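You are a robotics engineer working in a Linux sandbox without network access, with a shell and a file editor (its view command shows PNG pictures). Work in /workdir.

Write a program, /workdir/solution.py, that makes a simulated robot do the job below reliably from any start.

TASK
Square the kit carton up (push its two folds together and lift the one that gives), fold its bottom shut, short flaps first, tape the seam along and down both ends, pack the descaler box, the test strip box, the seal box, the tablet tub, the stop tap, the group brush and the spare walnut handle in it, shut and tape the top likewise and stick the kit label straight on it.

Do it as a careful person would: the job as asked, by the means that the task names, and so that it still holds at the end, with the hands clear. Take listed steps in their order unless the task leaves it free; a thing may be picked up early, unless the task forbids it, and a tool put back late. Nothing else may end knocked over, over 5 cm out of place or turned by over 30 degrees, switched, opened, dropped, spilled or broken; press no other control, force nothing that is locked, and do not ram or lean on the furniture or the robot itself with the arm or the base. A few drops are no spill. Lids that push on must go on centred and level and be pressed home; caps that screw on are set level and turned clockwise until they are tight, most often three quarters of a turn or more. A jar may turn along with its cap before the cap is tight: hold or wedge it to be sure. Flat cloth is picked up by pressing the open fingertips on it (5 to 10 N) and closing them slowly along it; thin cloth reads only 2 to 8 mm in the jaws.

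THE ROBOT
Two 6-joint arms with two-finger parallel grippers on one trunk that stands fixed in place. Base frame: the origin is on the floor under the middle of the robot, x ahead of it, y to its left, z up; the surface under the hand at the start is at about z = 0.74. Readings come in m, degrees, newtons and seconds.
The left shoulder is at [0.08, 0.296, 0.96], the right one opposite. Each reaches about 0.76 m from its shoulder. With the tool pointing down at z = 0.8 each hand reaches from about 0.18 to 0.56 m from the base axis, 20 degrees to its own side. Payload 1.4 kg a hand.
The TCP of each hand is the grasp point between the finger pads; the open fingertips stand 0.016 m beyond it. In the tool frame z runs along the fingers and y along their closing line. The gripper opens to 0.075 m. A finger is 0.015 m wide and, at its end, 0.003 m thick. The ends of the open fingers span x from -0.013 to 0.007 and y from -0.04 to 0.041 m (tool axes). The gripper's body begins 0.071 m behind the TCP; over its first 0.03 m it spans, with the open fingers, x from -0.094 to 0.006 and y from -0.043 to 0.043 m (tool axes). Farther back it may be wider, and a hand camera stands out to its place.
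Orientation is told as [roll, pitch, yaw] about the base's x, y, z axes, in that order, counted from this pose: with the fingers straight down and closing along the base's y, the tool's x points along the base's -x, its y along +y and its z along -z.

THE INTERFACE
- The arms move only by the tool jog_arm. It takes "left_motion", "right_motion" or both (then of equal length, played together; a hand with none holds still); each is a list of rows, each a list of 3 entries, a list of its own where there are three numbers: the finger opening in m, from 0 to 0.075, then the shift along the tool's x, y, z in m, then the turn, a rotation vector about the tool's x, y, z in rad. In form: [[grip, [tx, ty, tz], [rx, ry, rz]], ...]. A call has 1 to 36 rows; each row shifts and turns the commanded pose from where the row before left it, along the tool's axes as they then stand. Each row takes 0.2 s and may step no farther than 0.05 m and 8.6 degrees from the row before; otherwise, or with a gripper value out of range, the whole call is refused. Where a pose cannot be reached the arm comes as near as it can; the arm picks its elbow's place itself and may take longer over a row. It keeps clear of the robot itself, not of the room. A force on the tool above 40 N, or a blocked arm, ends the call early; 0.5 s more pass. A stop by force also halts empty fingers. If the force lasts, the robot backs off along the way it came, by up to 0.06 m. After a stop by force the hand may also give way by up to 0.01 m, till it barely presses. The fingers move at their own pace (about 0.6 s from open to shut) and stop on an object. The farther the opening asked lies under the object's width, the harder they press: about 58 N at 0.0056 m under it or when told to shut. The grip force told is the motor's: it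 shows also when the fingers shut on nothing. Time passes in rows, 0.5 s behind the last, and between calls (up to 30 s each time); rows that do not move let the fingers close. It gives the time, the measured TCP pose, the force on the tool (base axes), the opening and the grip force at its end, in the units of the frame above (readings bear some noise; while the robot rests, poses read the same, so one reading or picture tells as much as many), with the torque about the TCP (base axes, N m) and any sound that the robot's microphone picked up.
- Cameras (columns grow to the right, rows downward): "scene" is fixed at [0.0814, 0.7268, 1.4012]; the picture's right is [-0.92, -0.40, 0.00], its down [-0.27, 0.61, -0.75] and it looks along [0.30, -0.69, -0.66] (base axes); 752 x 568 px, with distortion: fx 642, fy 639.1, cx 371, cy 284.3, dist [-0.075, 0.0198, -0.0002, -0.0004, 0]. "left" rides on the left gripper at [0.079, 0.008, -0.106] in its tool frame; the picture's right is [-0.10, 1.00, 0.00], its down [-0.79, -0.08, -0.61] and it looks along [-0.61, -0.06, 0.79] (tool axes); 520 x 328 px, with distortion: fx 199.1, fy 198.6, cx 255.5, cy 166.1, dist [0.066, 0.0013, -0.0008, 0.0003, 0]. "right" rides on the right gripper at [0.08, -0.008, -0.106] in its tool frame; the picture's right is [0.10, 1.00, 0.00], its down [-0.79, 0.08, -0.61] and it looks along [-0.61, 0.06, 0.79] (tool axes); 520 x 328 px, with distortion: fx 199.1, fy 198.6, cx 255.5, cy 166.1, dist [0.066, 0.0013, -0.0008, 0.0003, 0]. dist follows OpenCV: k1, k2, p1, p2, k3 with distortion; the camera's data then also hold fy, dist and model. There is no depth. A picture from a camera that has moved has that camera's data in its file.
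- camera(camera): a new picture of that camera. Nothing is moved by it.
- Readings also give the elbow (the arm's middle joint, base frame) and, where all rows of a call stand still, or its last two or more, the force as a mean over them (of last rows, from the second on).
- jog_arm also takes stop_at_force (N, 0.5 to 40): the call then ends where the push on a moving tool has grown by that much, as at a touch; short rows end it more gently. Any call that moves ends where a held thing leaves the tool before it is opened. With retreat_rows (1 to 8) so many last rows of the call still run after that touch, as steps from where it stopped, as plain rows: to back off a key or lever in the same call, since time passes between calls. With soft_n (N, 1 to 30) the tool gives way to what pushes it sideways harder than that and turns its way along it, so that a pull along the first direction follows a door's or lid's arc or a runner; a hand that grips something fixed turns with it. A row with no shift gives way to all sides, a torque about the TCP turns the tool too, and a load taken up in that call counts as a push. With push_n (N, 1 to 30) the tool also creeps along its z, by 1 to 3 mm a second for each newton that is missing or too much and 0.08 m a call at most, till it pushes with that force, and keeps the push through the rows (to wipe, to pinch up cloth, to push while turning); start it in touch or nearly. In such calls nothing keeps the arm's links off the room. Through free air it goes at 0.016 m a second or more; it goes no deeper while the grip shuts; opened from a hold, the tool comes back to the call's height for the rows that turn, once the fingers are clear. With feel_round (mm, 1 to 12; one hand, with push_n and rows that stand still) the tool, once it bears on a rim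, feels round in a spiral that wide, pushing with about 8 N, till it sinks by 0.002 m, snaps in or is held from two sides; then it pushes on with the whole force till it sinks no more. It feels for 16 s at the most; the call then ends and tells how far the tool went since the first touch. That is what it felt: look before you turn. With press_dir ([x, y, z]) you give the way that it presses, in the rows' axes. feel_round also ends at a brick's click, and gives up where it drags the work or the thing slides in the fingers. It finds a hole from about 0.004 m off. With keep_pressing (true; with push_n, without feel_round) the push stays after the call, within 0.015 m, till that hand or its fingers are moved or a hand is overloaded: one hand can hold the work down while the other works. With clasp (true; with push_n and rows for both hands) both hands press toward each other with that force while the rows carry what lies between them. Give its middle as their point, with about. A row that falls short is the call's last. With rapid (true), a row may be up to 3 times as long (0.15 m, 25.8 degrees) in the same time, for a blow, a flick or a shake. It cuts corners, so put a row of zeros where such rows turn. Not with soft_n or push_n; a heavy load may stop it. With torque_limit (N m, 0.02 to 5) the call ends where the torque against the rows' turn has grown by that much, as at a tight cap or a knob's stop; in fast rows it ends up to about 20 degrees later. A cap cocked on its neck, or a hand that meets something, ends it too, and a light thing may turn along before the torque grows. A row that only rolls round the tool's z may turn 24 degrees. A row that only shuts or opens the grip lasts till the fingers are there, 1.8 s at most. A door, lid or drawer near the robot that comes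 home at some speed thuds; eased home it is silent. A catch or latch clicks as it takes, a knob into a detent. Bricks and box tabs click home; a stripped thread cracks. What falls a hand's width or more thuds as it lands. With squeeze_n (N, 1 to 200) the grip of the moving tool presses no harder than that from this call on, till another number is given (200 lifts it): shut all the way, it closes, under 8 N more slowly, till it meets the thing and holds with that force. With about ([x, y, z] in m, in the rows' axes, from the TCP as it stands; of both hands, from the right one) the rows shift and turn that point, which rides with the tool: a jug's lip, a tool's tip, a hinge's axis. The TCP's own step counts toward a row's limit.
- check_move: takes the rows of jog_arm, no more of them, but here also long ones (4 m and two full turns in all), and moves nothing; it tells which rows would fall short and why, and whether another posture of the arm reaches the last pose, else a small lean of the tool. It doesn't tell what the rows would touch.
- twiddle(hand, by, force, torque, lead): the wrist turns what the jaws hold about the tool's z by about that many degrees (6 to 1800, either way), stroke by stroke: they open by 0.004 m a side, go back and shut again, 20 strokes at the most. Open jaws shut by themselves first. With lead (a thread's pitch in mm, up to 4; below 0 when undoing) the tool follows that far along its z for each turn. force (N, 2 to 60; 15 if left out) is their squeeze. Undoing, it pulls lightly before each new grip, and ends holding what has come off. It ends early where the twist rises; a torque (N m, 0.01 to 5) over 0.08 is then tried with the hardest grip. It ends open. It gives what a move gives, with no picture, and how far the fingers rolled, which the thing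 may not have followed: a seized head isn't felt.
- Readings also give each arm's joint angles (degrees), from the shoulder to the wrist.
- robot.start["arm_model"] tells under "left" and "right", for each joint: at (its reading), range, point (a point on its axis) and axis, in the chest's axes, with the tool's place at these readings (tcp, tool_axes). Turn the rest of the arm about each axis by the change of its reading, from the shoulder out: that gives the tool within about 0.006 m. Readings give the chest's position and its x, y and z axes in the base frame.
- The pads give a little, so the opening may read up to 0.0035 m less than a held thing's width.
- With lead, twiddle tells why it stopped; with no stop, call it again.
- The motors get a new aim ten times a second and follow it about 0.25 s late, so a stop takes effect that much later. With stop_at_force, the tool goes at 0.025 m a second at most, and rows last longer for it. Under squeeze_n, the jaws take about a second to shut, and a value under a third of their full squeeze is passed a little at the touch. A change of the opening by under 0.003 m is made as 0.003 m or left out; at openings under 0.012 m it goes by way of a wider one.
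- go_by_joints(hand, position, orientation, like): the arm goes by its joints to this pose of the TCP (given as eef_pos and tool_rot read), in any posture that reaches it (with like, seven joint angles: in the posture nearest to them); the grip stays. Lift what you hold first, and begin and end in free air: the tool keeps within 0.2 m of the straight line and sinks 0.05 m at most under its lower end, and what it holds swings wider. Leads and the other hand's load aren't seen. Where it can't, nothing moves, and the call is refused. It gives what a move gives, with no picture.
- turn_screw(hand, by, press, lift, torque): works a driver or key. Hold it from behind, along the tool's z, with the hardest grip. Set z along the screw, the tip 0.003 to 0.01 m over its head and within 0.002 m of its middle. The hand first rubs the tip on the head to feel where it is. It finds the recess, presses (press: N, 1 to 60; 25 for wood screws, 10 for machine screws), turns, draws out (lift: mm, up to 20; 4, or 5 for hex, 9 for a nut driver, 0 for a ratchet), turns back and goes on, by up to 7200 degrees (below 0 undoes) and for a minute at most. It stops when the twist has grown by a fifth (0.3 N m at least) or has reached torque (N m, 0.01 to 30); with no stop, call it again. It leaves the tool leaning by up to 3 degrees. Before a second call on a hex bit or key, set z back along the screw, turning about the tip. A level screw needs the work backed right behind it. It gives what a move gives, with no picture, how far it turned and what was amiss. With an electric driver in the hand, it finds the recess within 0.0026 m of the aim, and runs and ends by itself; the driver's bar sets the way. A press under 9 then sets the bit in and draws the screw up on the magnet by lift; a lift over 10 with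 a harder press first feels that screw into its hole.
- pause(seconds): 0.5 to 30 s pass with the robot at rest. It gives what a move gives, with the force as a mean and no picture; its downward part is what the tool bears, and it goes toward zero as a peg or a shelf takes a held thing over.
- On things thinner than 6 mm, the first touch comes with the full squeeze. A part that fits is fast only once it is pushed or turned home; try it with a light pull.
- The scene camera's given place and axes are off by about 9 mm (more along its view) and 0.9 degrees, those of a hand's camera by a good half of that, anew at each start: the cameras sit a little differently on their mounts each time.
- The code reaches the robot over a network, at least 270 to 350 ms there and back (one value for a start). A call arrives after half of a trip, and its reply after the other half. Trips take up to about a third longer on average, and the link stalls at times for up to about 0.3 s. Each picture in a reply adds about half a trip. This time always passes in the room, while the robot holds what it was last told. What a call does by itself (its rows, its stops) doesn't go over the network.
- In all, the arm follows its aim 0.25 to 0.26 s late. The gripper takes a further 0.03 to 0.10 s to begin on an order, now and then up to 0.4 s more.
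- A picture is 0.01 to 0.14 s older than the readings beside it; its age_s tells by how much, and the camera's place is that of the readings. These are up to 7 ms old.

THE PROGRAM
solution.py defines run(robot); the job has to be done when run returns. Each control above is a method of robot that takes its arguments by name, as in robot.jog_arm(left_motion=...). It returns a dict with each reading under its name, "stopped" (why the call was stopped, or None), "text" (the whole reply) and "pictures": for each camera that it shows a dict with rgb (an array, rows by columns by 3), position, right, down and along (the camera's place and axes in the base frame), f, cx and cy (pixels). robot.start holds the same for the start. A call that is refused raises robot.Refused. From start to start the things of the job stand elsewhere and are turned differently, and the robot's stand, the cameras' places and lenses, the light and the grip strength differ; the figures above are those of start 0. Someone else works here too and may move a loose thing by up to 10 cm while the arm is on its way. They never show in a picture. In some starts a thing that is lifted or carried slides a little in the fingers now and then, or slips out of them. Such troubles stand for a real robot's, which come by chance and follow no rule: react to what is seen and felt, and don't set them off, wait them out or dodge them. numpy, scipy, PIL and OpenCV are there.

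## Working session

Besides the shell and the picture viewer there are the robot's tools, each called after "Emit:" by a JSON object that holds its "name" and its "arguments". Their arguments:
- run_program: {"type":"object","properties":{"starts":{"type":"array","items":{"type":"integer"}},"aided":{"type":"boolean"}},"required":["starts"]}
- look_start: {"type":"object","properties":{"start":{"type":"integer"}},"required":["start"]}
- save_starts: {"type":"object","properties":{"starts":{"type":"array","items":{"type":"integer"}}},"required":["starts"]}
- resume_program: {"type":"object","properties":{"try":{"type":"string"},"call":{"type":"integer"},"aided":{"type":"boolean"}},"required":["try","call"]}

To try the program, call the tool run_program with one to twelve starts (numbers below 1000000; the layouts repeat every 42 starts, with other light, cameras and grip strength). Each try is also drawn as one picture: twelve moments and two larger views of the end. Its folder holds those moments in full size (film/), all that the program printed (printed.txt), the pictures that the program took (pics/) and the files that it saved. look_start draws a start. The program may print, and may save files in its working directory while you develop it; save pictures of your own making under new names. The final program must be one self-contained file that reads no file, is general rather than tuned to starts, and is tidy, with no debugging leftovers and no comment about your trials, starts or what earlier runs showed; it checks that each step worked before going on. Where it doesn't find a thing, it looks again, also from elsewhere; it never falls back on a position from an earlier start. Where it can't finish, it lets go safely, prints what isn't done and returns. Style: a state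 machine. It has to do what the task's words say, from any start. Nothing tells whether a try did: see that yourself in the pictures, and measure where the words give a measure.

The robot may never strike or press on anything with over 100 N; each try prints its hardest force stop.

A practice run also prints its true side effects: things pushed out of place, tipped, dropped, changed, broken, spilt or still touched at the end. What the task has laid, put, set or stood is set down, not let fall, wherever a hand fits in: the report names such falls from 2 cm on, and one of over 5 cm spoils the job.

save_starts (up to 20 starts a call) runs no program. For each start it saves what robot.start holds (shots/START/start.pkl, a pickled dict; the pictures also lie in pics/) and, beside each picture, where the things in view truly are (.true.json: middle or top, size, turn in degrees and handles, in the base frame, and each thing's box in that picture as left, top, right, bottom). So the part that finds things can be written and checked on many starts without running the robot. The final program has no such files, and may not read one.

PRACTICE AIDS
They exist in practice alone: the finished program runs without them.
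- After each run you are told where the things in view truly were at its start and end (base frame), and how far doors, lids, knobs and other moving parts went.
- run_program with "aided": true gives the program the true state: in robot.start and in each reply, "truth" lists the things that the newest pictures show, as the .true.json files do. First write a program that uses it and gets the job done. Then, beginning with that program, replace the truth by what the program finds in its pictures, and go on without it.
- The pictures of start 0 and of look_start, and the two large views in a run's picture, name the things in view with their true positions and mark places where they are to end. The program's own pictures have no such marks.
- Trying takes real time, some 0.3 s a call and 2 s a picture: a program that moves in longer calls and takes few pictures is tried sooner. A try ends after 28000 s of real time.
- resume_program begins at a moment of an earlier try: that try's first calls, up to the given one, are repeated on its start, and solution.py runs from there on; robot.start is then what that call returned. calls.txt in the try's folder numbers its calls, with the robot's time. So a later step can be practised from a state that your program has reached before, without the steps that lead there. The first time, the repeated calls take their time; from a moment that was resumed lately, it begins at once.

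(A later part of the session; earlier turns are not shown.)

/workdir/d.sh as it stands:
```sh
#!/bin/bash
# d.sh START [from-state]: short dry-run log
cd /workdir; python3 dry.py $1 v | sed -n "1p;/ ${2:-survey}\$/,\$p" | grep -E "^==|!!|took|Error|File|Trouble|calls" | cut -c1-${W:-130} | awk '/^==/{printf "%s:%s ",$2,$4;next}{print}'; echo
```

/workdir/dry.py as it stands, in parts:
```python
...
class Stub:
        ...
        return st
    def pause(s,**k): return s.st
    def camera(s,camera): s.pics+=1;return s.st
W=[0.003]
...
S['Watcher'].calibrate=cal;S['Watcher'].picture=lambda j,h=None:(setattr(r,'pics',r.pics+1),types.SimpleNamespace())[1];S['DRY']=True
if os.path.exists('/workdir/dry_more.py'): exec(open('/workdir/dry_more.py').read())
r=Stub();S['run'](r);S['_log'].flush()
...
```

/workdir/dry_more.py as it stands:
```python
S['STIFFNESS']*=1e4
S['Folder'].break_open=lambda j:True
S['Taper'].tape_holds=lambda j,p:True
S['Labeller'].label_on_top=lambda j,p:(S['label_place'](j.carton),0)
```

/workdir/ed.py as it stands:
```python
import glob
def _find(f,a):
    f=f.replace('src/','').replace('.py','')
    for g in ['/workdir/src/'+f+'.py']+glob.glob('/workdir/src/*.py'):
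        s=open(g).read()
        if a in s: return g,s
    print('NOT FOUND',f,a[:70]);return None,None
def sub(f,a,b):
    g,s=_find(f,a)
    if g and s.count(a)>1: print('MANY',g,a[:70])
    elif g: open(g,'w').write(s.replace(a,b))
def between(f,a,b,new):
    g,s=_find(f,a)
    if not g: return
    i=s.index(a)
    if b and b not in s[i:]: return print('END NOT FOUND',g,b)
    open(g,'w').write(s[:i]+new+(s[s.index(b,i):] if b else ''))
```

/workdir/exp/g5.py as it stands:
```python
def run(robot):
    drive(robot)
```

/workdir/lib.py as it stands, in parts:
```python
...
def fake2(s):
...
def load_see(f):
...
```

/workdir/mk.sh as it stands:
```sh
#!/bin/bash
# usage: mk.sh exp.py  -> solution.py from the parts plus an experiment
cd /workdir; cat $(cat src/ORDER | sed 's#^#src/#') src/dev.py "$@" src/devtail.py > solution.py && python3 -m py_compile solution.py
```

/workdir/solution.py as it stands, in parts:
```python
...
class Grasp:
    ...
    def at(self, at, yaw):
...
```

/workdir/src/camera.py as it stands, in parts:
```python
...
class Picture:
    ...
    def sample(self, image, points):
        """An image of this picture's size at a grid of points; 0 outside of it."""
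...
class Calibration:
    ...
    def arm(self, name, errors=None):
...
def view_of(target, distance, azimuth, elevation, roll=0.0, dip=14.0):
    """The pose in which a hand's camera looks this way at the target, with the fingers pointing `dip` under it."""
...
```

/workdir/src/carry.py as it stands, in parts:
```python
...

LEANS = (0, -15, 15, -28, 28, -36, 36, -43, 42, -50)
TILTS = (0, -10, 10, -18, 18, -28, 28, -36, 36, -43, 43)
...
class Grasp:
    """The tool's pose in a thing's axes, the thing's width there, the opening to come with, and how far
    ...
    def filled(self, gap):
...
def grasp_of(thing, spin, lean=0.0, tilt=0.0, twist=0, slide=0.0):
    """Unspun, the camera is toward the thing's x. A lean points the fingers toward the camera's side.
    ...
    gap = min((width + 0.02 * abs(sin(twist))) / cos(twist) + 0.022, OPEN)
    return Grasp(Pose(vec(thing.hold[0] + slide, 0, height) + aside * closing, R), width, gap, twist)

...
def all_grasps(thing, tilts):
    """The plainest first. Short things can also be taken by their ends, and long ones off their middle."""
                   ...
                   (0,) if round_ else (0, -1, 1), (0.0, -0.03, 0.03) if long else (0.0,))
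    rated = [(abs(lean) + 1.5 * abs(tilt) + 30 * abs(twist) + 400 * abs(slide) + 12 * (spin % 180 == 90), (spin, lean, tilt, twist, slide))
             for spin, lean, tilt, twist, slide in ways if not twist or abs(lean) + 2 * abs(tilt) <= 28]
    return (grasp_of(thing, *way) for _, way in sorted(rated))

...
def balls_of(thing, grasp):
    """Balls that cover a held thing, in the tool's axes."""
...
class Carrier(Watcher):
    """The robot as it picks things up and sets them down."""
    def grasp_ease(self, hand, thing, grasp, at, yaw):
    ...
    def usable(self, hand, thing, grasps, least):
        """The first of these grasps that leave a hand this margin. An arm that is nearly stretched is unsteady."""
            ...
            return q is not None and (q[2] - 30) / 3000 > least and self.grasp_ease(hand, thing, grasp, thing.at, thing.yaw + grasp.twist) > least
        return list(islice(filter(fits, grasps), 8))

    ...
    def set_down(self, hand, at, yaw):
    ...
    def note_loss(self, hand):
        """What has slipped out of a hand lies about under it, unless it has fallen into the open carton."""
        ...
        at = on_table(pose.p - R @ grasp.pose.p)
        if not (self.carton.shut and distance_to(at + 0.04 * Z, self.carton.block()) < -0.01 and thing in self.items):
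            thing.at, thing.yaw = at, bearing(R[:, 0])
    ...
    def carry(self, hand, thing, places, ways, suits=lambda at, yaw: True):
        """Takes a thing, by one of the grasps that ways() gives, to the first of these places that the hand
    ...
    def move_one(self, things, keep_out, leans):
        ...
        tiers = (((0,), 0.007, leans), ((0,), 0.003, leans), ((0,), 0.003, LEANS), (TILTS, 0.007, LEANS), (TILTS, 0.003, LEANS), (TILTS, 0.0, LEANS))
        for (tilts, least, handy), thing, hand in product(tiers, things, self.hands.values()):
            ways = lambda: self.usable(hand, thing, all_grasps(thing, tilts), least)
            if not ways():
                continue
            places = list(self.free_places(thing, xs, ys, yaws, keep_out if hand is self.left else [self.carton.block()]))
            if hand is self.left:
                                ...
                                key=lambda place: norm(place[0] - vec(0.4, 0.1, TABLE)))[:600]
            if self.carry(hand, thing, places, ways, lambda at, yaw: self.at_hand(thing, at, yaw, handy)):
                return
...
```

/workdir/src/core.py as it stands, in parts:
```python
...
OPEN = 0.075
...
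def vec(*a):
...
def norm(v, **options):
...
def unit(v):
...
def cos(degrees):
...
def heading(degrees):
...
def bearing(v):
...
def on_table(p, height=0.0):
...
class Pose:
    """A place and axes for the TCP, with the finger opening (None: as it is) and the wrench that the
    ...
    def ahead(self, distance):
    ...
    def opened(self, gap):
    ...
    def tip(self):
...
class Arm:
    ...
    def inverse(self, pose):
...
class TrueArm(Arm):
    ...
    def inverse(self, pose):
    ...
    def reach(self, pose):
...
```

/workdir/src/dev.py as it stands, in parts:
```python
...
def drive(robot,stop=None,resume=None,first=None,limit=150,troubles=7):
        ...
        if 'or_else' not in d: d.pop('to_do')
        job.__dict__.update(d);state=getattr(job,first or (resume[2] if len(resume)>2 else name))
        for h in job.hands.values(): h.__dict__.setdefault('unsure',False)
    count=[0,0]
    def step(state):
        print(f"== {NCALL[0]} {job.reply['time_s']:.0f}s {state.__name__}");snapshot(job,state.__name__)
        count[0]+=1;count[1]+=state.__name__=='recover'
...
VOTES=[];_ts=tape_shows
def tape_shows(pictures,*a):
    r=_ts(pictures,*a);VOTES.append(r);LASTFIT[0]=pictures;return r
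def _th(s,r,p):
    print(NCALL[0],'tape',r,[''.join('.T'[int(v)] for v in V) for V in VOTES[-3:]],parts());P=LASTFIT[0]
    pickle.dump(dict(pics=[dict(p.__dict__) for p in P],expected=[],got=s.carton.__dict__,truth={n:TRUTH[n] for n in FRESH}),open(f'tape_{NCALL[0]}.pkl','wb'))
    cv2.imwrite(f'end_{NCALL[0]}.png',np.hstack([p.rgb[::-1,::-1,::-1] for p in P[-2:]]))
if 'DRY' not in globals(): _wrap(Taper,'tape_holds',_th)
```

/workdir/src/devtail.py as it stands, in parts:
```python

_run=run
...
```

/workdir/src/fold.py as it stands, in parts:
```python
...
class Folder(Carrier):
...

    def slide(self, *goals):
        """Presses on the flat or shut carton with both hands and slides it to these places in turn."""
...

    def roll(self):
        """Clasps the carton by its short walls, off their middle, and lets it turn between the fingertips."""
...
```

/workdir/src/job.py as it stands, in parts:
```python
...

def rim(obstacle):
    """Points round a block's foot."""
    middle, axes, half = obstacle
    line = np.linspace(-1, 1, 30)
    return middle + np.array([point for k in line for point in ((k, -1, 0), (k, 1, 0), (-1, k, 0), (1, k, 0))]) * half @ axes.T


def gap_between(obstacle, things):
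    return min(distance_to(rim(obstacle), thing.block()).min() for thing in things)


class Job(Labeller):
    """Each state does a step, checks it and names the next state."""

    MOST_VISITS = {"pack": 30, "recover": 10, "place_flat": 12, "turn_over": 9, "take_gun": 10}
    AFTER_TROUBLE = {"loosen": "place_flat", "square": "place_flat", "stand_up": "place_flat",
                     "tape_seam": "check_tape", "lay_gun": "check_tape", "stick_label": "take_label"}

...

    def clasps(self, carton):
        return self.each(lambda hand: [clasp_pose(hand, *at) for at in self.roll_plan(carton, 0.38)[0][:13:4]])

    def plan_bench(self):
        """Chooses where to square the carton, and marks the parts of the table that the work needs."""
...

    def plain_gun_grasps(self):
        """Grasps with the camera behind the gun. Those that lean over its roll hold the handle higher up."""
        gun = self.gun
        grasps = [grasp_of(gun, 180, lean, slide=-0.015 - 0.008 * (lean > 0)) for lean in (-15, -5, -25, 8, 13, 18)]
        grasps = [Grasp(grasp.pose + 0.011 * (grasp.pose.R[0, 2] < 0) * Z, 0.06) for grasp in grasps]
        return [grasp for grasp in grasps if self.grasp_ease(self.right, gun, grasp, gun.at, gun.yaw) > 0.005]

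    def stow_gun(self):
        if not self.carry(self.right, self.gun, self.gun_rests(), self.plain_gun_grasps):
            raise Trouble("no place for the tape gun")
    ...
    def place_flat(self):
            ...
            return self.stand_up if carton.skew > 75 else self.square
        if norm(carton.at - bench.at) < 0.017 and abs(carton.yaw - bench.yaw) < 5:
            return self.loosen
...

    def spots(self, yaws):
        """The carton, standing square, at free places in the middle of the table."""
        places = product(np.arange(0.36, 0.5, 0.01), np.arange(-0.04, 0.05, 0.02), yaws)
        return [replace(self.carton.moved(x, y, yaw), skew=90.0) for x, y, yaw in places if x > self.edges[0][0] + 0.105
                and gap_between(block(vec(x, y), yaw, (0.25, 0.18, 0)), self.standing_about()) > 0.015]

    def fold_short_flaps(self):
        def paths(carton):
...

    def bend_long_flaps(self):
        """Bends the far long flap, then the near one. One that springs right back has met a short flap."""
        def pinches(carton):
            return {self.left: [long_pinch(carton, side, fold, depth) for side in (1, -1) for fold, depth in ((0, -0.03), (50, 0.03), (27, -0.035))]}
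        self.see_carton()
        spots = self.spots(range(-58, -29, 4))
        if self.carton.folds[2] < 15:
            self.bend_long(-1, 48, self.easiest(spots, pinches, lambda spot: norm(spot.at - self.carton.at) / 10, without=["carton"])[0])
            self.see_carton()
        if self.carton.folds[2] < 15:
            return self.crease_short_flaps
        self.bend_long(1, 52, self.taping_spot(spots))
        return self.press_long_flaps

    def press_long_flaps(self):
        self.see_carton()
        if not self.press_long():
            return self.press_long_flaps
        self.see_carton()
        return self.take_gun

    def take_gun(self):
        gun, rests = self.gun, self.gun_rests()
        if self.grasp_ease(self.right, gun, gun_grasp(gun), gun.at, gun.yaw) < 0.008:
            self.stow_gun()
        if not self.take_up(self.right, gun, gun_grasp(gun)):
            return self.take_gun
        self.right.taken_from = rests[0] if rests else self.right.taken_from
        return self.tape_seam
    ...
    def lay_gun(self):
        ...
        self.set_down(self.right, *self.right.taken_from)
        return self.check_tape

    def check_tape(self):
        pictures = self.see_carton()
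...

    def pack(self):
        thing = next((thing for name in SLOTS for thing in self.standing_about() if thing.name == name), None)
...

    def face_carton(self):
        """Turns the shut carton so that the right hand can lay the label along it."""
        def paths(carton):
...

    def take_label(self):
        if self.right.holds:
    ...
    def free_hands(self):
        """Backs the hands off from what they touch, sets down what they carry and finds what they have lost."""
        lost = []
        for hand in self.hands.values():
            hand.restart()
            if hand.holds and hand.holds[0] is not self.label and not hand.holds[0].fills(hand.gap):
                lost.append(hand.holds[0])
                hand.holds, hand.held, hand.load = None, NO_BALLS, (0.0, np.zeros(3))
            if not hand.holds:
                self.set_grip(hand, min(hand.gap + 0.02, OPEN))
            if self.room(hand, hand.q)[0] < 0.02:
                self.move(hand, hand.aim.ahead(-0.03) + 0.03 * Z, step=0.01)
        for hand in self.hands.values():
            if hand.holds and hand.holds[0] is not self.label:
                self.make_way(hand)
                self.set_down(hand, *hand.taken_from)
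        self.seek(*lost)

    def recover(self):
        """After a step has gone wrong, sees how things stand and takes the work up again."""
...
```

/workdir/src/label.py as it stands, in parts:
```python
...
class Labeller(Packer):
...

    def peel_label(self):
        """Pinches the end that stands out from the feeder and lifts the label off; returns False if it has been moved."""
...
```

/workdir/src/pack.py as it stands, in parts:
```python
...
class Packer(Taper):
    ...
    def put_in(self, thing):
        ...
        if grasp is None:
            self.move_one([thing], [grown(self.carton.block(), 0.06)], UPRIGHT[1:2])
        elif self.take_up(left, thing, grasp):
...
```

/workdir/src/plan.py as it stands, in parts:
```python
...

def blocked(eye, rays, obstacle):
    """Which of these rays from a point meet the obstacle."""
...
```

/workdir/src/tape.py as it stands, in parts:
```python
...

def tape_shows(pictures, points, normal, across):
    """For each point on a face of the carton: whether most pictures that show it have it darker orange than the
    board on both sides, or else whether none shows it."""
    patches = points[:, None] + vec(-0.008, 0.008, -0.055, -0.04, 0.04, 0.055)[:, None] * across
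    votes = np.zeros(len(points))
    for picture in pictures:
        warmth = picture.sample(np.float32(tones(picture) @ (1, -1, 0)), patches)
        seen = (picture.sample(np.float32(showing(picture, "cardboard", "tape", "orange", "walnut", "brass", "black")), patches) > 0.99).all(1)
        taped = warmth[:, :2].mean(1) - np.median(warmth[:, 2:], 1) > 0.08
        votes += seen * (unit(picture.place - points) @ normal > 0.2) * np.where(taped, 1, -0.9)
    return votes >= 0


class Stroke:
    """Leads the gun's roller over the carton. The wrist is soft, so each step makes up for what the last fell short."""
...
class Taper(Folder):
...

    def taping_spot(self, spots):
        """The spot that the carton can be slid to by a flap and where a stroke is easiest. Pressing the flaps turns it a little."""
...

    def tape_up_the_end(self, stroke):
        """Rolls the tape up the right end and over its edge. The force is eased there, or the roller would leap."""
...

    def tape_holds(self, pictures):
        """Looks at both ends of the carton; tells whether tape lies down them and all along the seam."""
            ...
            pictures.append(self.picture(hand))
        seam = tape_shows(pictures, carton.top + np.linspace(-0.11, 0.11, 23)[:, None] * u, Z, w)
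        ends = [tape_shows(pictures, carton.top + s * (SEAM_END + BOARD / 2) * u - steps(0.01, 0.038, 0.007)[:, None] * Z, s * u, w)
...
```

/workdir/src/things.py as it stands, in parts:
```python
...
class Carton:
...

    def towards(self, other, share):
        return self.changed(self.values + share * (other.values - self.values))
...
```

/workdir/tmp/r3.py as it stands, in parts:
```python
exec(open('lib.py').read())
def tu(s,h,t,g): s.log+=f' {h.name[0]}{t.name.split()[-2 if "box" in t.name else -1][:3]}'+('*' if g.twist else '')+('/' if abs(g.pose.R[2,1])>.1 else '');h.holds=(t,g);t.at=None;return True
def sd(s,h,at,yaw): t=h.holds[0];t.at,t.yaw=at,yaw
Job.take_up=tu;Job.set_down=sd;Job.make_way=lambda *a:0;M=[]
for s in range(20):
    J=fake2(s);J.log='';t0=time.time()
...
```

```bash
cd /workdir && python3 - <<'E'
from ed import *
sub('carry','''        for (tilts, least, handy), thing, hand in product(tiers, things, self.hands.values()):
            ways = lambda: self.usable(hand, thing, all_grasps(thing, tilts), least)
            if not ways():
                continue
''','''        for (tilts, least, handy), thing in product(tiers, things):
            ways = lambda hand: self.usable(hand, thing, all_grasps(thing, tilts), least)
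            hand = next(filter(ways, self.hands.values()), None)
            if hand is None:
                continue
''')
sub('carry','if self.carry(hand, thing, places, ways, lambda','if self.carry(hand, thing, places, lambda: ways(hand), lambda')
sub('carry','distance_to(at + 0.04 * Z, self.carton.block()) < -0.01 and thing in self.items','thing in self.items and distance_to(at, self.carton.block()) < -0.01')
sub('pack','UPRIGHT[1:2])','[-4])')
between('job','    def plain_gun_grasps','    def stow_gun','''    def plain_gun_grasps(self):
        """Grasps with the camera behind the gun or else over it. Those that lean over its roll hold the handle higher up."""
        gun = self.gun
        grasps = [grasp_of(gun, 180, lean, slide=-0.015 - 0.008 * (lean > 0)) for lean in (-15, -5, -25, 8, 13, 18)]
        grasps += [grasp_of(gun, 0, lean, slide=-0.015) for lean in (6, 18, 28)]
        grasps = [replace(grasp, pose=grasp.pose + 0.011 * (grasp.pose.R[0, 2] < 0) * Z, gap=0.06) for grasp in grasps]
        return [grasp for grasp in grasps if self.grasp_ease(self.right, gun, grasp, gun.at, gun.yaw) > 0.005]

''')
between('job','    def bend_long_flaps','    def take_gun','''    def bend_long_flaps(self):
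        """Bends the far long flap, then the near one. One that springs right back has met a short flap."""
        def pinches(carton):
            return {self.left: [long_pinch(carton, side, fold, depth) for side in (1, -1) for fold, depth in ((0, -0.03), (50, 0.03), (27, -0.035))]}
        self.see_carton()
        if self.carton.folds[2] < 15:
            spots = self.spots(range(-58, -29, 4))
            self.bend_long(-1, 48, self.easiest(spots, pinches, lambda spot: norm(spot.at - self.carton.at) / 10, without=["carton"])[0])
            self.see_carton()
        if self.carton.folds[2] < 6:
            return self.crease_short_flaps
        self.bend_long(1, 52, pressed(self.taping_spot(), -1))
        return self.press_long_flaps

    def press_long_flaps(self):
        self.see_carton()
        return self.check_flaps if self.press_long() else self.press_long_flaps

    def check_flaps(self):
        """Tape holds the long flaps down, or else the carton has to stand well for taping."""
        self.see_carton()
        if min(self.carton.folds) > 70 and self.visits["tape_seam"]:
            self.carton = replace(self.carton, folds=(90.0,) * 4)
            return self.face_carton
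        placed = self.carton.near(self.taping_spot(), 0.035, 9)
        return self.take_gun if placed or self.visits["bend_long_flaps"] > 2 else self.bend_long_flaps

''')
between('job','        return self.check_tape\n\n    def check_tape','    def pack(self)','''        return self.check_flaps

    def slid_to_best(self, yaw, place, paths):
        """Slides the carton to the spot near this place that suits the poses best, unless it stands about as well."""
        spot, ease = self.easiest(self.spots([yaw]), paths, lambda spot: norm(spot.at - place) / 6, without=["carton"])
        if self.carton.near(spot, 0.035, 12) and self.ease(paths(self.carton), ["carton"]) > min(0.012, ease - 0.008):
            return False
        self.slide(spot)
        self.see_carton()
        return True

    def face_carton(self):
        """Turns the taped carton to face the robot, ready to be turned over or labelled."""
        yaw, paths = (-95, self.labelling) if self.carton.shut else (-90, self.clasps)
        return self.face_carton if self.slid_to_best(yaw, on_table((0.42, 0)), paths) else self.check_tape

    def check_tape(self):
        if self.tape_holds():
            self.done("fold and tape the top" if self.carton.shut else "fold and tape the bottom")
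        elif self.visits["tape_seam"] < 3:
            self.slide(self.taping_spot())
            self.see_carton()
            return self.take_gun
        return self.take_label if self.carton.shut else self.turn_over

    # ------------------------------------------------ packing

    def turn_over(self):
        """Rolls the carton twice, so that it stands on its taped bottom."""
        carton = self.carton
        if carton.standing and carton.shut:
            return self.pack
        if not self.slid_to_best(-90, on_table((0.42 if carton.standing else 0.38, 0)), self.clasps):
            self.roll()
            self.see_carton()
        return self.turn_over

''')
between('job','    def face_carton(self):\n        """Turns the shut','    def take_label','')
between('job','        """Backs the hands off from','    def recover','''        """Backs the hands off from what they touch, sets down what they carry and finds what they have lost."""
        for hand in self.hands.values():
            hand.relax()
            if hand.holds and hand.holds[0] is not self.label and not hand.holds[1].filled(hand.gap):
                self.note_loss(hand)
            if not hand.holds:
                self.set_grip(hand, min(hand.gap + 0.02, OPEN))
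            if self.room(hand, hand.q)[0] < 0.02:
                self.move(hand, hand.aim.ahead(-0.03) + 0.03 * Z, step=0.01)
        for hand in self.hands.values():
            if hand.holds and hand.holds[0] is not self.label:
                self.make_way(hand)
                self.set_down(hand, *hand.taken_from)
        while self.astray:
            self.look_for(*self.astray[0])
            del self.astray[0]

''')
sub('job','"tape_seam": "check_tape", "lay_gun": "check_tape"','"tape_seam": "check_flaps", "lay_gun": "check_flaps"')
sub('job','"take_gun": 10}','"take_gun": 10, "check_flaps": 12, "face_carton": 10}')
between('job','    def spots(self, yaws):','    def fold_short_flaps','')
sub('fold','''    def slide(self, *goals):''','''    def spots(self, yaws):
        """The carton, square, at free places in the middle of the table."""
        places = product(np.arange(0.36, 0.5, 0.01), np.arange(-0.04, 0.05, 0.02), yaws)
        return [replace(self.carton.moved(x, y, yaw), skew=90.0) for x, y, yaw in places if x > self.edges[0][0] + 0.105
                and gap_between(block(vec(x, y), yaw, (0.25, 0.18, 0)), self.standing_about()) > 0.015]

    def slide(self, *goals):''')
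between('job','def rim(obstacle):','class Job(','')
sub('plan','def blocked(eye','''def rim(obstacle):
    """Points round a block's foot."""
    middle, axes, half = obstacle
    line = np.linspace(-1, 1, 30)
    return middle + np.array([point for k in line for point in ((k, -1, 0), (k, 1, 0), (-1, k, 0), (1, k, 0))]) * half @ axes.T


def gap_between(obstacle, things):
    return min(distance_to(rim(obstacle), thing.block()).min() for thing in things)


def blocked(eye''')
sub('job','''    def clasps(self, carton):
        return self.each(lambda hand: [clasp_pose(hand, *at) for at in self.roll_plan(carton, 0.38)[0][:13:4]])

''','')
sub('fold','    def roll(self):','''    def clasps(self, carton):
        return self.each(lambda hand: [clasp_pose(hand, *at) for at in self.roll_plan(carton, 0.38)[0][:13:4]])

    def roll(self):''')
sub('job','if norm(carton.at - bench.at) < 0.017 and abs(carton.yaw - bench.yaw) < 5:','if carton.near(bench, 0.017, 5):')
sub('things','    def towards(self','''    def near(self, other, distance, degrees):
        return norm(self.at - other.at) < distance and abs(self.yaw - other.yaw) < degrees

    def towards(self''')
sub('label','    def peel_label(self):','''    def labelling(self, carton):
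        ends = [wiping_pose(carton, label_place(carton) + along * carton.along) for along in (-0.055, -0.055, 0.055)]
        return {self.left: ends, self.right: [laying_pose(carton, 0.01), laying_pose(carton, 0.12), steadying_pose(carton)]}

    def peel_label(self):''')
between('tape','    def taping_spot(','    def tape_up_the_end','''    def taping_spot(self):
        """The spot that the carton can be slid to by a flap and where a stroke is easiest."""
        wall, grasp = SEAM_END + ROLLER_RADIUS, gun_grasp(self.gun)
        places = ((-wall - 0.04, -TAIL, 106), (-wall, 0.012, 104), (wall - 0.02, 0.012, 34), (wall, -0.035, 32), (wall + 0.04, -TAIL, 62))

        def paths(spot):
            before = unpressed(spot)
            return {self.left: [seam_hold(spot, 0.08), seam_hold(spot), *[side_hold(spot)] * 3, long_pinch(before, 1, 29, -0.02),
                                long_push(self.left, before, 20) + 0.02 * (Z + spot.across)],
                    self.right: [gun_pose(spot, grasp, vec(along, 0, up), pitch) for along, up, pitch in places] + [parked(self.right)] * 2}
        best = on_table((0.455 if self.carton.shut else 0.44, 0))
        held, self.right.held = self.right.held, balls_of(self.gun, grasp)
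        try:
            return self.easiest(self.spots(range(-50, -25, 3)), paths, lambda spot: norm(spot.at - best) / 5 + abs(spot.yaw + 32) / 700,
                                without=["carton"], touch=0.02)[0]
        finally:
            self.right.held = held

''')
sub('tape','def tape_shows(','''def unpressed(carton):
    """The carton before its long flaps are pressed, which turns an empty one a little."""
    return replace(carton, yaw=carton.yaw - 5 * (not carton.shut))


def tape_shows(''')
sub('job','pressed(self.taping_spot(), -1)','unpressed(self.taping_spot())')
between('tape','    def tape_holds(','        seam = tape_shows','''    def tape_holds(self):
        """Looks at both ends of the carton; tells whether tape lies down them and all along the seam."""
        carton, pictures = self.carton, []
        u, w = carton.along, carton.across
        for hand in self.hands.values():
            s = hand.arm.side
            poses = {view: view_of(carton.top - s * SEAM_END * u - 0.02 * Z, view[0], bearing(s * u) + view[1], view[2], dip=26)
                     for view in product((0.2, 0.24, 0.17), range(-60, 61, 15), (35, 45, 55))}
            view, ease = self.easiest(poses, lambda view: {hand: [poses[view]]}, gap=OPEN,
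                                      cost=lambda view: (1 - cos(view[1]) * cos(view[2])) / 25 + abs(view[0] - 0.2) / 10)
            if ease > 0.012:
                self.swing(hand, poses[view].opened(OPEN))
                self.pause(0.5)
                pictures.append(self.picture(hand))
        pictures.append(self.picture())
''')
E
sed -n 1,5p tmp/tp.py >/dev/null; ls runs/085_start*/tape_*.pkl | wc -l; python3 tmp/tp.py 085_start4/$(basename $(ls runs/085_start4/tape_*.pkl | head -1)) 085_start7/$(basename $(ls runs/085_start7/tape_*.pkl | tail -1))
```

```text
31
085_start4/tape_514.pkl
   -1 2 s dot 0.44 d0.91 [1 1 1 1]  [74 72 71 71] [44 43 41 40]
   -1 3 l dot 0.69 d0.20 [1 1 1 1]  [65 66 63 63] [40 39 36 37]
   1 4 r dot 0.21 d0.17 [1 1 1 1]  [5 3 1 1] [ -6  -9 -15 -13]
085_start7/tape_704.pkl
   -1 0 l dot 0.62 d0.32 [1 1 1 1]  [50 53 50 51] [26 25 24 25]
   -1 3 l dot 0.68 d0.20 [1 1 1 1]  [43 43 43 42] [24 21 23 22]
   1 4 r dot 0.23 d0.16 [1 1 1 1]  [17 11  9  9] [ -8  -8 -11 -12]
```

```bash
cd /workdir && python3 - <<'E'
from ed import *
between('tape','def tape_shows(','class Stroke','''def tape_shows(pictures, points, normal, across):
    """For each point on a face of the carton: whether most pictures that show it well have it in another colour
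    than the board on both sides, or else whether none shows it."""
    patches = points[:, None] + vec(-0.008, 0.008, -0.055, -0.04, 0.04, 0.055)[:, None] * across
    votes = np.zeros(len(points))
    for picture in pictures:
        red, blue = (picture.sample(np.float32(tones(picture)[..., k]), patches) for k in (0, 1))
        taped = np.hypot(*(hue[:, :2].mean(1) - np.median(hue[:, 2:], 1) for hue in (red, blue))) > 0.07
        seen = (picture.sample(np.float32(showing(picture, "cardboard", "tape", "orange", "walnut", "brass", "black")), patches) > 0.99).all(1)
        votes += seen * (unit(picture.place - points) @ normal > 0.33) * np.where(taped, 1, -0.9)
    return votes >= 0


''')
import re
s=open('src/dev.py').read()
s=s.replace("def _th(s,r,p):","def _th(s,r):").replace("np.hstack([p.rgb[::-1,::-1,::-1] for p in P[-2:]])","np.hstack([p.rgb[::-1,::-1,::-1] for p in P[:-1]] or [P[0].rgb])")
s=s.replace("        job.__dict__.update(d);state=","        job.__dict__.update(d)\n        for h in job.hands.values():\n            if h.holds and h.holds[1]: h.holds[1].__dict__.setdefault('width',h.holds[0].width)\n        name={'check_tape':'check_flaps'}.get(name,name) if resume[0]<='085' else name\n        state=")
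s+='''
_wrap(Rig,'anchor',lambda s,r,h:show(s,'ANCHOR',h))
_tu=Carrier.take_up
def _dtu(s,h,t,g):
    print(f"{NCALL[0]} take {t.name[-10:]} {h.name[0]} at{t.at[:2].round(2)} el{h.arm.solve(g.at(t.at,t.yaw+g.twist))[2]:.0f} w{g.width*1000:.0f} lean{np.degrees(np.arcsin(g.pose.R[2,0])):.0f} tilt{np.degrees(np.arcsin(g.pose.R[2,1])):.0f}")
    return _tu(s,h,t,g)
Carrier.take_up=_dtu
_sg=Rig.set_grip
def _dsg(s,h,gap,**o):
    _sg(s,h,gap,**o)
    if gap==0 and 'squeeze_n' in o: show(s,'shut',h)
Rig.set_grip=_dsg
'''
open('src/dev.py','w').write(s)
s=open('dry.py').read()
s=s.replace("    def pause(s,**k): return s.st","    def pause(s,**k): return s.st\n    def go_by_joints(s,**k): return s.st")
open('dry.py','w').write(s)
s=open('dry_more.py').read().replace("tape_holds=lambda j,p:","tape_holds=lambda j:");open('dry_more.py','w').write(s)
s=open('tmp/r3.py').read().replace("+('/' if abs(g.pose.R[2,1])>.1 else '')","+('/%.0f'%np.degrees(np.arcsin(abs(g.pose.R[2,1]))) if abs(g.pose.R[2,1])>.1 else '')+('X' if g.width!=t.width else '')+('e%.0f'%e if (e:=h.arm.inverse(g.at(t.at,t.yaw+g.twist))[2])<50 else '')");open('tmp/r3.py','w').write(s)
E
cat > tmp/tp2.py <<'E'
exec(open('/workdir/lib.py').read())
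for f in sorted(glob.glob('/workdir/runs/085_start*/tape_*.pkl')):
    d=load_see(f);c=d['got'];u,w=c.along,c.across;P=d['pics']
    V=[tape_shows(P, c.top + np.linspace(-0.11, 0.11, 23)[:, None] * u, Z, w)]+[tape_shows(P, c.top + s * (SEAM_END + BOARD / 2) * u - steps(0.01, 0.038, 0.007)[:, None] * Z, s * u, w) for s in (-1, 1)]
    print(f[18:],'top' if c.shut else 'bot',[''.join('.T'[int(v)] for v in x) for x in V])
E
python3 tmp/tp2.py; (time python3 tmp/r3.py) 2>&1 | cut -c1-190
```

```text
start10/tape_1029.pkl top ['TTTTTTTTTTTTTTTTTTTTTTT', '....', 'TTTT']
start10/tape_1148.pkl top ['TTTTTTTTTTTTTTTTTTTTTTT', '....', 'TTTT']
start10/tape_607.pkl bot ['TTTTTTTTTTTTTTTTTTTTTTT', 'TTTT', 'TTTT']
start11/tape_619.pkl bot ['TTTTTTTTTTTTTTTTTTTTTTT', 'TTTT', 'TTTT']
start11/tape_716.pkl bot ['TTTTTTTTTTTTTTTTTTTTTTT', 'TTTT', 'TTTT']
start11/tape_817.pkl bot ['TTTTTTTTTTTTTTTTTTTTTTT', 'TTTT', 'TTTT']
start11/tape_902.pkl bot ['TTTTTTTTTTTTTTTTTTTTTTT', 'TTTT', 'TTTT']
start4/tape_514.pkl bot ['TTTTTTTTTTTTTTTTTTTTTTT', 'TTTT', 'TTTT']
start4/tape_582.pkl bot ['TTTTTTTTTTTTTTTTTTTTTTT', 'TTTT', 'TTTT']
start44/tape_512.pkl bot ['TTTTTTTTTTTTTTTTTTTTTTT', 'TTTT', 'TTTT']
start45/tape_1046.pkl top ['...TTTTTTTTTTTTTTTTTTTT', '....', 'TTTT']
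start45/tape_1155.pkl top ['...TTTTTTTTTTTTTTTTTTTT', '....', 'TTTT']
start45/tape_1270.pkl top ['...TTTTTTTTTTTTTTTTTTTT', '....', 'TTTT']
start45/tape_1379.pkl top ['...TTTTTTTTTTTTTTTTTTTT', '....', 'TTTT']
start45/tape_614.pkl bot ['TTTTTTTTTTTTTTTTTTTTTTT', 'TTTT', 'TTTT']
start5/tape_1079.pkl top ['TTTTTTTTTTTTTTTTTTTTTTT', '....', 'TTTT']
start5/tape_538.pkl bot ['TTTTTTTTTTTTTTTTTTTTTTT', 'TTTT', 'TTTT']
start5/tape_953.pkl top ['.TTTTTTTTTTTTTTTTTTTTTT', '....', 'TTTT']
start7/tape_1127.pkl top ['.....TTTTTTTTTTTTTTTTTT', '....', 'TTTT']
start7/tape_1244.pkl top ['.....TTTTTTTTTTTTTTTTTT', '....', 'TTTT']
start7/tape_1361.pkl top ['.....TTTTTTTTTTTTTTTTTT', '....', 'TTTT']
start7/tape_1475.pkl top ['.....TTTTTTTTTTTTTTTTTT', '....', 'TTTT']
start7/tape_511.pkl bot ['TTTTTTTTTTTTTTTTTTTTTTT', 'TTTT', 'TTTT']
start7/tape_605.pkl bot ['TTTTTTTTTTTTTTTTTTTTTTT', 'TTTT', 'TTTT']
start7/tape_704.pkl bot ['TTTTTTTTTTTTTTTTTTTTTTT', 'TTTT', 'TTTT']
start8/tape_1082.pkl bot ['TTTTTTTTTTTTTTTTTTTTTTT', 'TTTT', 'TTTT']
start8/tape_1169.pkl bot ['TTTTTTTTTTTTTTTTTTTTTTT', 'TTTT', 'TTTT']
start8/tape_685.pkl bot ['TTTTTTTTTTTTTTTTTTTTTTT', 'TTTT', 'TTTT']
start8/tape_785.pkl bot ['TTTTTTTTTTTTTTTTTTTTTTT', 'TTTT', 'TTTT']
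start8/tape_883.pkl bot ['TTTTTTTTTTTTTTTTTTTTTTT', 'TTTT', 'TTTT']
start8/tape_984.pkl bot ['TTTTTTTTTTTTTTTTTTTTTTT', 'TTTT', 'TTTT']
Traceback (most recent call last):
  File "/workdir/tmp/r3.py", line 7, in <module>
    try: J.plan_bench();J.clear()
                        ~~~~~~~^^
  File "<string>", line 82, in clear
  File "<string>", line 104, in stow_gun
AttributeError: 'Hand' object has no attribute 'taken_from'

real	0m5.719s
user	0m5.867s
sys	0m0.056s
```

```bash
cd /workdir && sed -i 's/h.holds=(t,g);t.at=None/h.holds=(t,g);h.taken_from=(t.at,t.yaw);t.at=None/' tmp/r3.py && (time timeout 560 python3 tmp/r3.py) 2>&1 | cut -c1-190
```

```text
0 [  0.45   0.   -96.  ]  rgun ltub lbru lstr ldes ltapX lsea lhan 10s
1 [  0.45   0.   -93.  ]  rgun ltapX lstr ltub lsea lbru* rhan lhan ldes/27 13s
2 [  0.45   0.   -93.  ]  rgun ltub lseaX ltap lstr ldes lhan/36 13s
3 [  0.44   0.   -99.  ]  rgun ltub ltap* lstr lsea ldes lbru rhan lhan 13s
4 [  0.45   0.   -93.  ]  rgun lstr lbru lseaX ldes lhan !! no way to move the stop tap 8s
5 [  0.44   0.   -96.  ]  rgun lstr ltub lbru ldes ltap lseaX rhan*e40 lhan 10s
6 [  0.45   0.   -93.  ]  rgun ltub lstr lseaX ltapX rhan/33 lhan 7s
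7 [  0.45   0.   -93.  ]  rgun lbru lstr lseaX ltub ldes ltap lhan 10s
8 [  0.45   0.12 -90.  ]  rgun lstr ldes lsea ltub ltap lbru lhan* 9s
9 [  0.45   0.   -93.  ]  rgun ltub lsea lstr ltapX ldes lhan rbru*e44 lbru 10s
10 [  0.44   0.   -99.  ]  rgun lstr lbru ltap ldes lseaX rhan lhan 11s
11 [  0.45   0.   -93.  ]  rgun ldes lstr ltapX lbru lsea lhan/36 10s
12 [  0.45   0.16 -84.  ]  rgun lstr* ldes ltap lbru ltub lsea lhan* 10s
13 [  0.45   0.   -93.  ]  rgun ldes ltub lstr* ltapX lseaXe49 lhane41 9s
14 [  0.45   0.   -93.  ]  rgun ltub lstr lsea lbru rhan lhan ldes/18 13s
15 [  0.45   0.   -93.  ]  rgun lsea ltap ldes lstr rhan* lhan lbru/20 9s
16 [  0.44   0.14 -90.  ]  rgun lbru lstr lsea ldes ltapX ltub rhan !! no way to move the spare walnut handle 18s
17 [  0.44   0.   -96.  ]  rgun ltub lstr ltap* ldes lseaX rbru lbru rhan lhan 15s
18 [  0.45   0.   -96.  ]  rgun lstr ltap ldes lsea lhan 10s
19 [  0.45   0.   -93.  ]  rgun lstr lbru lsea ldes ltub lhan/43 12s

real	3m42.458s
user	3m40.439s
sys	0m2.108s
```

```bash
cd /workdir && python3 - <<'E'
from ed import *
sub('carry','12 * (spin % 180 == 90)','35 * (spin % 180 == 90 and not round_)')
sub('carry','if not twist or abs(lean) + 2 * abs(tilt) <= 28]','if not twist or abs(lean) * long + 2 * abs(tilt) <= 28]')
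sub('carry','LEANS = (0, -15, 15, -28, 28, -36, 36, -43, 42, -50)','LEANS = (0, -15, 15, -28, 28, -36, 36, -43, 42, -50, -57)')
E
sed -i 's/for s in range(20):/for s in [int(a) for a in sys.argv[1:]] or range(20):/; s/^save(.*/save("a",np.vstack([np.hstack((M+[M[0]*0]*3)[i:i+4]) for i in range(0,len(M),4)]))/' tmp/r3.py; python3 tmp/r3.py 4 13 16 12
```

```text
4 [  0.45   0.   -93.  ]  rgun lstr lbru lsea ldes lhan !! no way to move the stop tap 7s
13 [  0.45   0.   -93.  ]  rgun ldes ltub lstr* ltapX lseaXe49 lhane41 7s
16 [  0.44   0.14 -90.  ]  rgun lbru lstr lsea ldes ltap ltub rhan !! no way to move the spare walnut handle 15s
12 [  0.45   0.16 -84.  ]  rgun lstr* ldes ltap lbru ltub lsea lhan* 7s
```

View /workdir/tmp/a.png

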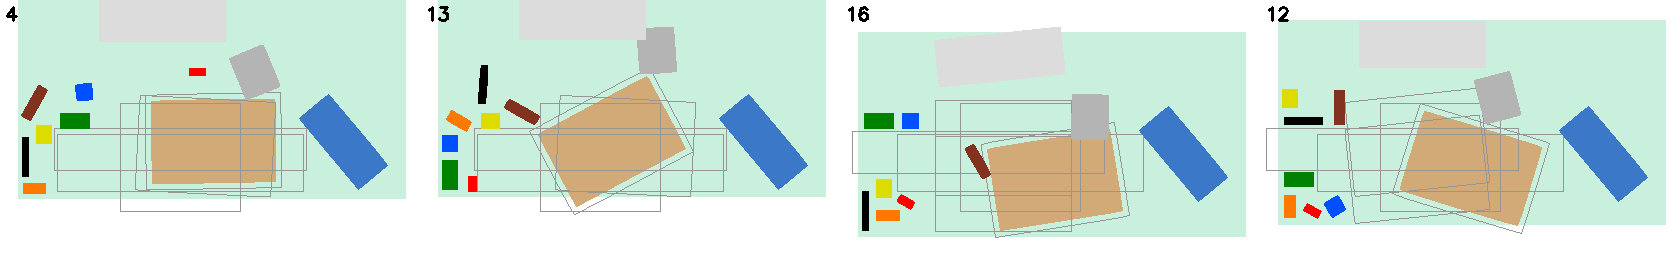

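```bash
cd /workdir && python3 - <<'E'
from ed import *
sub('carry','400 * abs(slide)','700 * abs(slide)')
sub('carry','islice(filter(fits, grasps), 8)','islice(filter(fits, grasps), 14)')
E
cat > tmp/f4.py <<'E'
exec(open('/workdir/lib.py').read())
J=fake2(4);t=J.items[4];h=J.right;out=[]
for g in all_grasps(t,TILTS):
    P=g.at(t.at,t.yaw+g.twist);q=h.arm.inverse(P)
    if q is not None and h.arm.reach(P)>0: out.append((J.grasp_ease(h,t,g,t.at,t.yaw+g.twist)*1000,q[2],np.degrees(np.arcsin(g.pose.R[2,:2])).round(),round(g.twist),g.width))
for o in sorted(out,key=lambda o:-o[0])[:12]: print(o)
E
python3 tmp/f4.py;python3 tmp/r3.py 16
```

```text
(np.float64(-3.4157404359497074), np.float64(47.478204357726085), array([-50.,  11.]), 0, 0.052)
(np.float64(-4.157978797715275), np.float64(42.43014164051432), array([-50.,   6.]), 10, 0.052)
(np.float64(-4.158864978534224), np.float64(42.0981011823835), array([-50.,   6.]), 0, 0.052)
(np.float64(-4.1600810852563255), np.float64(37.580356266725), array([-50.,   6.]), -10, 0.052)
(np.float64(-4.422966641343215), np.float64(36.53779377304271), array([-50.,   0.]), 10, 0.052)
(np.float64(-4.423763307772263), np.float64(25.92676039488493), array([-50.,   0.]), 0, 0.052)
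(np.float64(-6.765009178588341), np.float64(39.44696902719687), array([-50.,  -6.]), -39, 0.022)
(np.float64(-11.89197272876269), np.float64(39.23523241997747), array([-57.,   0.]), -39, 0.022)
(np.float64(-21.03260613581247), np.float64(59.476894193280096), array([-57.,  10.]), 0, 0.052)
(np.float64(-22.198749669438563), np.float64(44.888087183033605), array([-57.,  -5.]), 10, 0.052)
(np.float64(-22.199132949454178), np.float64(56.77492408425507), array([-57.,   5.]), 10, 0.052)
(np.float64(-22.199328832467877), np.float64(28.64021537470723), array([-57.,  -5.]), 0, 0.052)
16 [  0.44   0.14 -90.  ]  rgun lbru lstr lsea ldes ltap ltub rhan lhan 10s
```

```bash
cd /workdir && python3 - <<'E'
from ed import *
sub('carry','-43, 42, -50, -57)','-43, 42, -48, -53)')
sub('carry','''    return Grasp(Pose(vec(thing.hold[0] + slide, 0, height) + aside * closing, R), width, gap, twist)''',
'''    pose = Pose(vec(thing.hold[0] + slide, 0, height) + aside * closing, R)
    camera_height = height + R[2] @ vec(0.085, 0, -0.112)
    return Grasp(pose.ahead(min(0.0, (0.035 - camera_height) / R[2, 2])), width, gap, twist)''')
sub('carry','''    return (grasp_of(thing, *way) for _, way in sorted(rated))''','''    grasps = (grasp_of(thing, *way) for _, way in sorted(rated))
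    return (grasp for grasp in grasps if grasp.pose.tip[2] < min(thing.size[2], grasp.width) - 0.003)''')
E
cat > tmp/f5.py <<'E'
exec(open('/workdir/lib.py').read())
J=fake2(13);keep=J.items;h=J.left
for t in keep:
    for o in keep: o.at=None
    row=[]
    for rel in (0,20,40,60,75,90):
        best=0
        for d in np.arange(0.72,0.57,-0.012):
            t.at=on_table(h.arm.base+d*heading(-20));t.yaw=-20+rel
            if any(J.usable(h,t,(g for g in all_grasps(t,TILTS) if abs(g.pose.R[2,2])<0.93),0.002)[:1]): best=d;break
        row.append(best)
    print(t.name,np.round(row,3),flush=True)
E
python3 tmp/f4.py | head -3;python3 tmp/r3.py 4; time python3 tmp/f5.py
```

```text
(np.float64(5.0550933297509735), np.float64(51.29775377141572), array([-53.,  -6.]), 10, 0.052)
(np.float64(5.054805195365733), np.float64(36.338753693206165), array([-53.,  -6.]), 0, 0.052)
(np.float64(5.054440702495847), np.float64(60.171488624671554), array([-53.,   0.]), 10, 0.052)
4 [  0.45   0.   -93.  ]  rgun lstr lbru lseaX ldes rtapX ltap 7s
descaler box [0.72  0.72  0.72  0.708 0.684 0.648]
test strip box [0.672 0.684 0.684 0.672 0.66  0.636]
seal box [0.672 0.684 0.684 0.684 0.684 0.672]
tablet tub [0.696 0.696 0.696 0.696 0.696 0.696]
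stop tap [0.672 0.684 0.696 0.72  0.708 0.708]
group brush [0.672 0.684 0.684 0.684 0.672 0.648]
spare walnut handle [0.708 0.72  0.72  0.72  0.72  0.72 ]
real	0m5.862s
user	0m6.019s
sys	0m0.044s
```

```bash
cd /workdir && ./mk.sh exp/g5.py && (./d.sh 8 > tmp/d8.txt 2>&1 & ./d.sh 4 > tmp/d4.txt 2>&1; wait); cat tmp/d8.txt tmp/d4.txt | grep -v took | cut -c1-1500; ls runs/085_start{5,7,10,45}/state_*{bend_long,fold_short}* 
```

```text
8 793 calls 3623 rows 107 pics
137:place_flat 152:place_flat 155:loosen 158:square 170:place_flat 173:stand_up 180:place_flat 183:fold_short_flaps !! reach 196 right 6 7 -50.0 [ 0.418 -0.069  1.06 ] None
!! reach 197 right 0 4 -50.0 [ 0.418 -0.069  1.046] None
285:tape_seam !! reach 357 left 3 4 -9.4 [0.481 0.073 0.991] [14. 59. 23. 97. 58. 63.]
574:pack 577:fold_short_flaps !! reach 591 right 4 5 -7.3 [ 0.457 -0.064  0.976] [ 26.  58.  18.  95.  73. -11.]
840:return_gun 840:withdraw 
4 579 calls 1394 rows 118 pics
Trouble in clear: the stop tap could not be picked up
Trouble in clear: the stop tap could not be picked up
Trouble in clear: the stop tap could not be picked up
Trouble in clear: the stop tap could not be picked up
Trouble in clear: the stop tap could not be picked up
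Trouble in clear: the stop tap could not be picked up
650:return_gun 650:withdraw 
runs/085_start10/state_402_fold_short_flaps.pkl
runs/085_start10/state_445_bend_long_flaps.pkl
runs/085_start10/state_822_fold_short_flaps.pkl
runs/085_start10/state_861_bend_long_flaps.pkl
runs/085_start45/state_335_fold_short_flaps.pkl
runs/085_start45/state_376_bend_long_flaps.pkl
runs/085_start45/state_417_bend_long_flaps.pkl
runs/085_start45/state_457_bend_long_flaps.pkl
runs/085_start45/state_833_fold_short_flaps.pkl
runs/085_start45/state_876_bend_long_flaps.pkl
runs/085_start5/state_339_fold_short_flaps.pkl
runs/085_start5/state_379_bend_long_flaps.pkl
runs/085_start5/state_735_fold_short_flaps.pkl
runs/085_start5/state_778_bend_long_flaps.pkl
runs/085_start7/state_306_fold_short_flaps.pkl
runs/085_start7/state_346_bend_long_flaps.pkl
runs/085_start7/state_896_fold_short_flaps.pkl
runs/085_start7/state_940_bend_long_flaps.pkl
```

```bash
cd /workdir && cat >> dry_more.py <<'E'
_tu2=S['Carrier'].take_up
def _tu3(j,h,t,g):
    t.confirm=lambda p:(W.__setitem__(0,g.width),True)[1]
    try: return _tu2(j,h,t,g)
    finally: del t.confirm
S['Carrier'].take_up=_tu3
E
cat > exp/g7.py <<'E'
_sd2=Carrier.set_down
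def _sd3(s,h,*a):
    if not hasattr(s,'_a'):
        s._a=1;show(s,'before',s.left,s.right);s.anchor(h);s.play({g:[g.aim] for g in s.hands.values()});show(s,'after',s.left,s.right)
    _sd2(s,h,*a)
Carrier.set_down=_sd3
def run(robot):
    job=drive(robot,resume={7:('085',940)},troubles=2,limit=30)
E
./mk.sh exp/g7.py
```

```text
(no output)
```

Emit:
{"name": "resume_program", "arguments": {"try": "085_start7", "call": 940, "aided": true}}

```text
start 7: the program ran to its end; ended at 2111 s after 295 calls; force stops 0; side effects: none; picture: runs/086_start7/film.png
truly, at the start (base frame, m): kit carton middle [0.316, -0.034, 0.742], turned -95.0 degrees; descaler box middle [0.323, 0.146, 0.757], turned -20.0 degrees; kit carton inside top [0.271, -0.03, 0.828], turned -95.0 degrees; test strip box middle [0.308, 0.358, 0.751], turned -131.0 degrees; seal box middle [0.356, 0.247, 0.753], turned 3.0 degrees; tablet tub middle [0.491, 0.189, 0.759], turned -18.0 degrees; stop tap middle [0.505, 0.11, 0.758], turned -56.0 degrees; group brush middle [0.44, 0.384, 0.755], turned -139.0 degrees; spare walnut handle middle [0.625, 0.064, 0.754], turned 153.0 degrees; kit label middle [0.642, -0.277, 0.815], turned -76.0 degrees; kit carton back wall middle [0.3, -0.203, 0.752], turned to 178.0 degrees (shut 90.0, open 0.0); kit carton left wall middle [0.319, 0.001, 0.749], turned to 2.0 degrees (shut 90.0, open 0.0); kit carton front top flap middle [0.409, -0.042, 0.742], turned to 0.0 degrees (shut 90.0, open 0.0); kit carton back top flap middle [0.394, -0.211, 0.752], turned to 0.0 degrees (shut 90.0, open 0.0); kit carton front bottom flap middle [0.222, -0.025, 0.742], turned to 0.0 degrees (shut 90.0, open 0.0); kit carton left top flap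 middle [0.408, -0.007, 0.749], turned to 0.0 degrees (shut 90.0, open 0.0)
truly, at the end (base frame, m): kit carton middle [0.514, -0.007, 0.792], turned -90.0 degrees; kit label middle [0.385, -0.004, 0.845], turned 1.0 degrees; kit carton right top flap middle [0.427, -0.087, 0.839], turned to 89.9 degrees (shut 90.0, open 0.0); kit carton left top flap middle [0.428, 0.07, 0.839], turned to 89.9 degrees (shut 90.0, open 0.0); kit carton back top flap middle [0.384, -0.01, 0.843], turned to 90.2 degrees (shut 90.0, open 0.0); kit carton right wall middle [0.427, -0.13, 0.792], turned to 88.9 degrees (shut 90.0, open 0.0); kit carton left wall middle [0.427, 0.114, 0.792], turned to 88.9 degrees (shut 90.0, open 0.0); kit carton back wall middle [0.34, -0.01, 0.792], turned to 91.1 degrees (shut 90.0, open 0.0); kit carton front top flap middle [0.471, -0.007, 0.843], turned to 90.1 degrees (shut 90.0, open 0.0)
truly, parts that move: kit carton back wall turns from 90 (shut) to 0 (open) degrees: 178 at the start, 45 to 178 on the way, 91.1 at the end; kit carton left wall turns from 90 (shut) to 0 (open) degrees: 2 at the start, 2 to 135 on the way, 88.9 at the end; kit carton front top flap turns from 90 (shut) to 0 (open) degrees: 0 at the start, -1 to 90.3 on the way, 90.1 at the end; kit carton back top flap turns from 90 (shut) to 0 (open) degrees: 0 at the start, 0 to 90.3 on the way, 90.2 at the end; kit carton front bottom flap turns from 90 (shut) to 0 (open) degrees: 0 at the start, -0.6 to 90.3 on the way, 90.1 at the end; kit carton left top flap turns from 90 (shut) to 0 (open) degrees: 0 at the start, -0.8 to 154.6 on the way, 89.9 at the end; kit carton back bottom flap turns from 90 (shut) to 0 (open) degrees: 0 at the start, -2.1 to 90.3 on the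 way, 90.1 at the end; kit carton left bottom flap turns from 90 (shut) to 0 (open) degrees: 0 at the start, -0.5 to 152.3 on the way, 89.7 at the end
```

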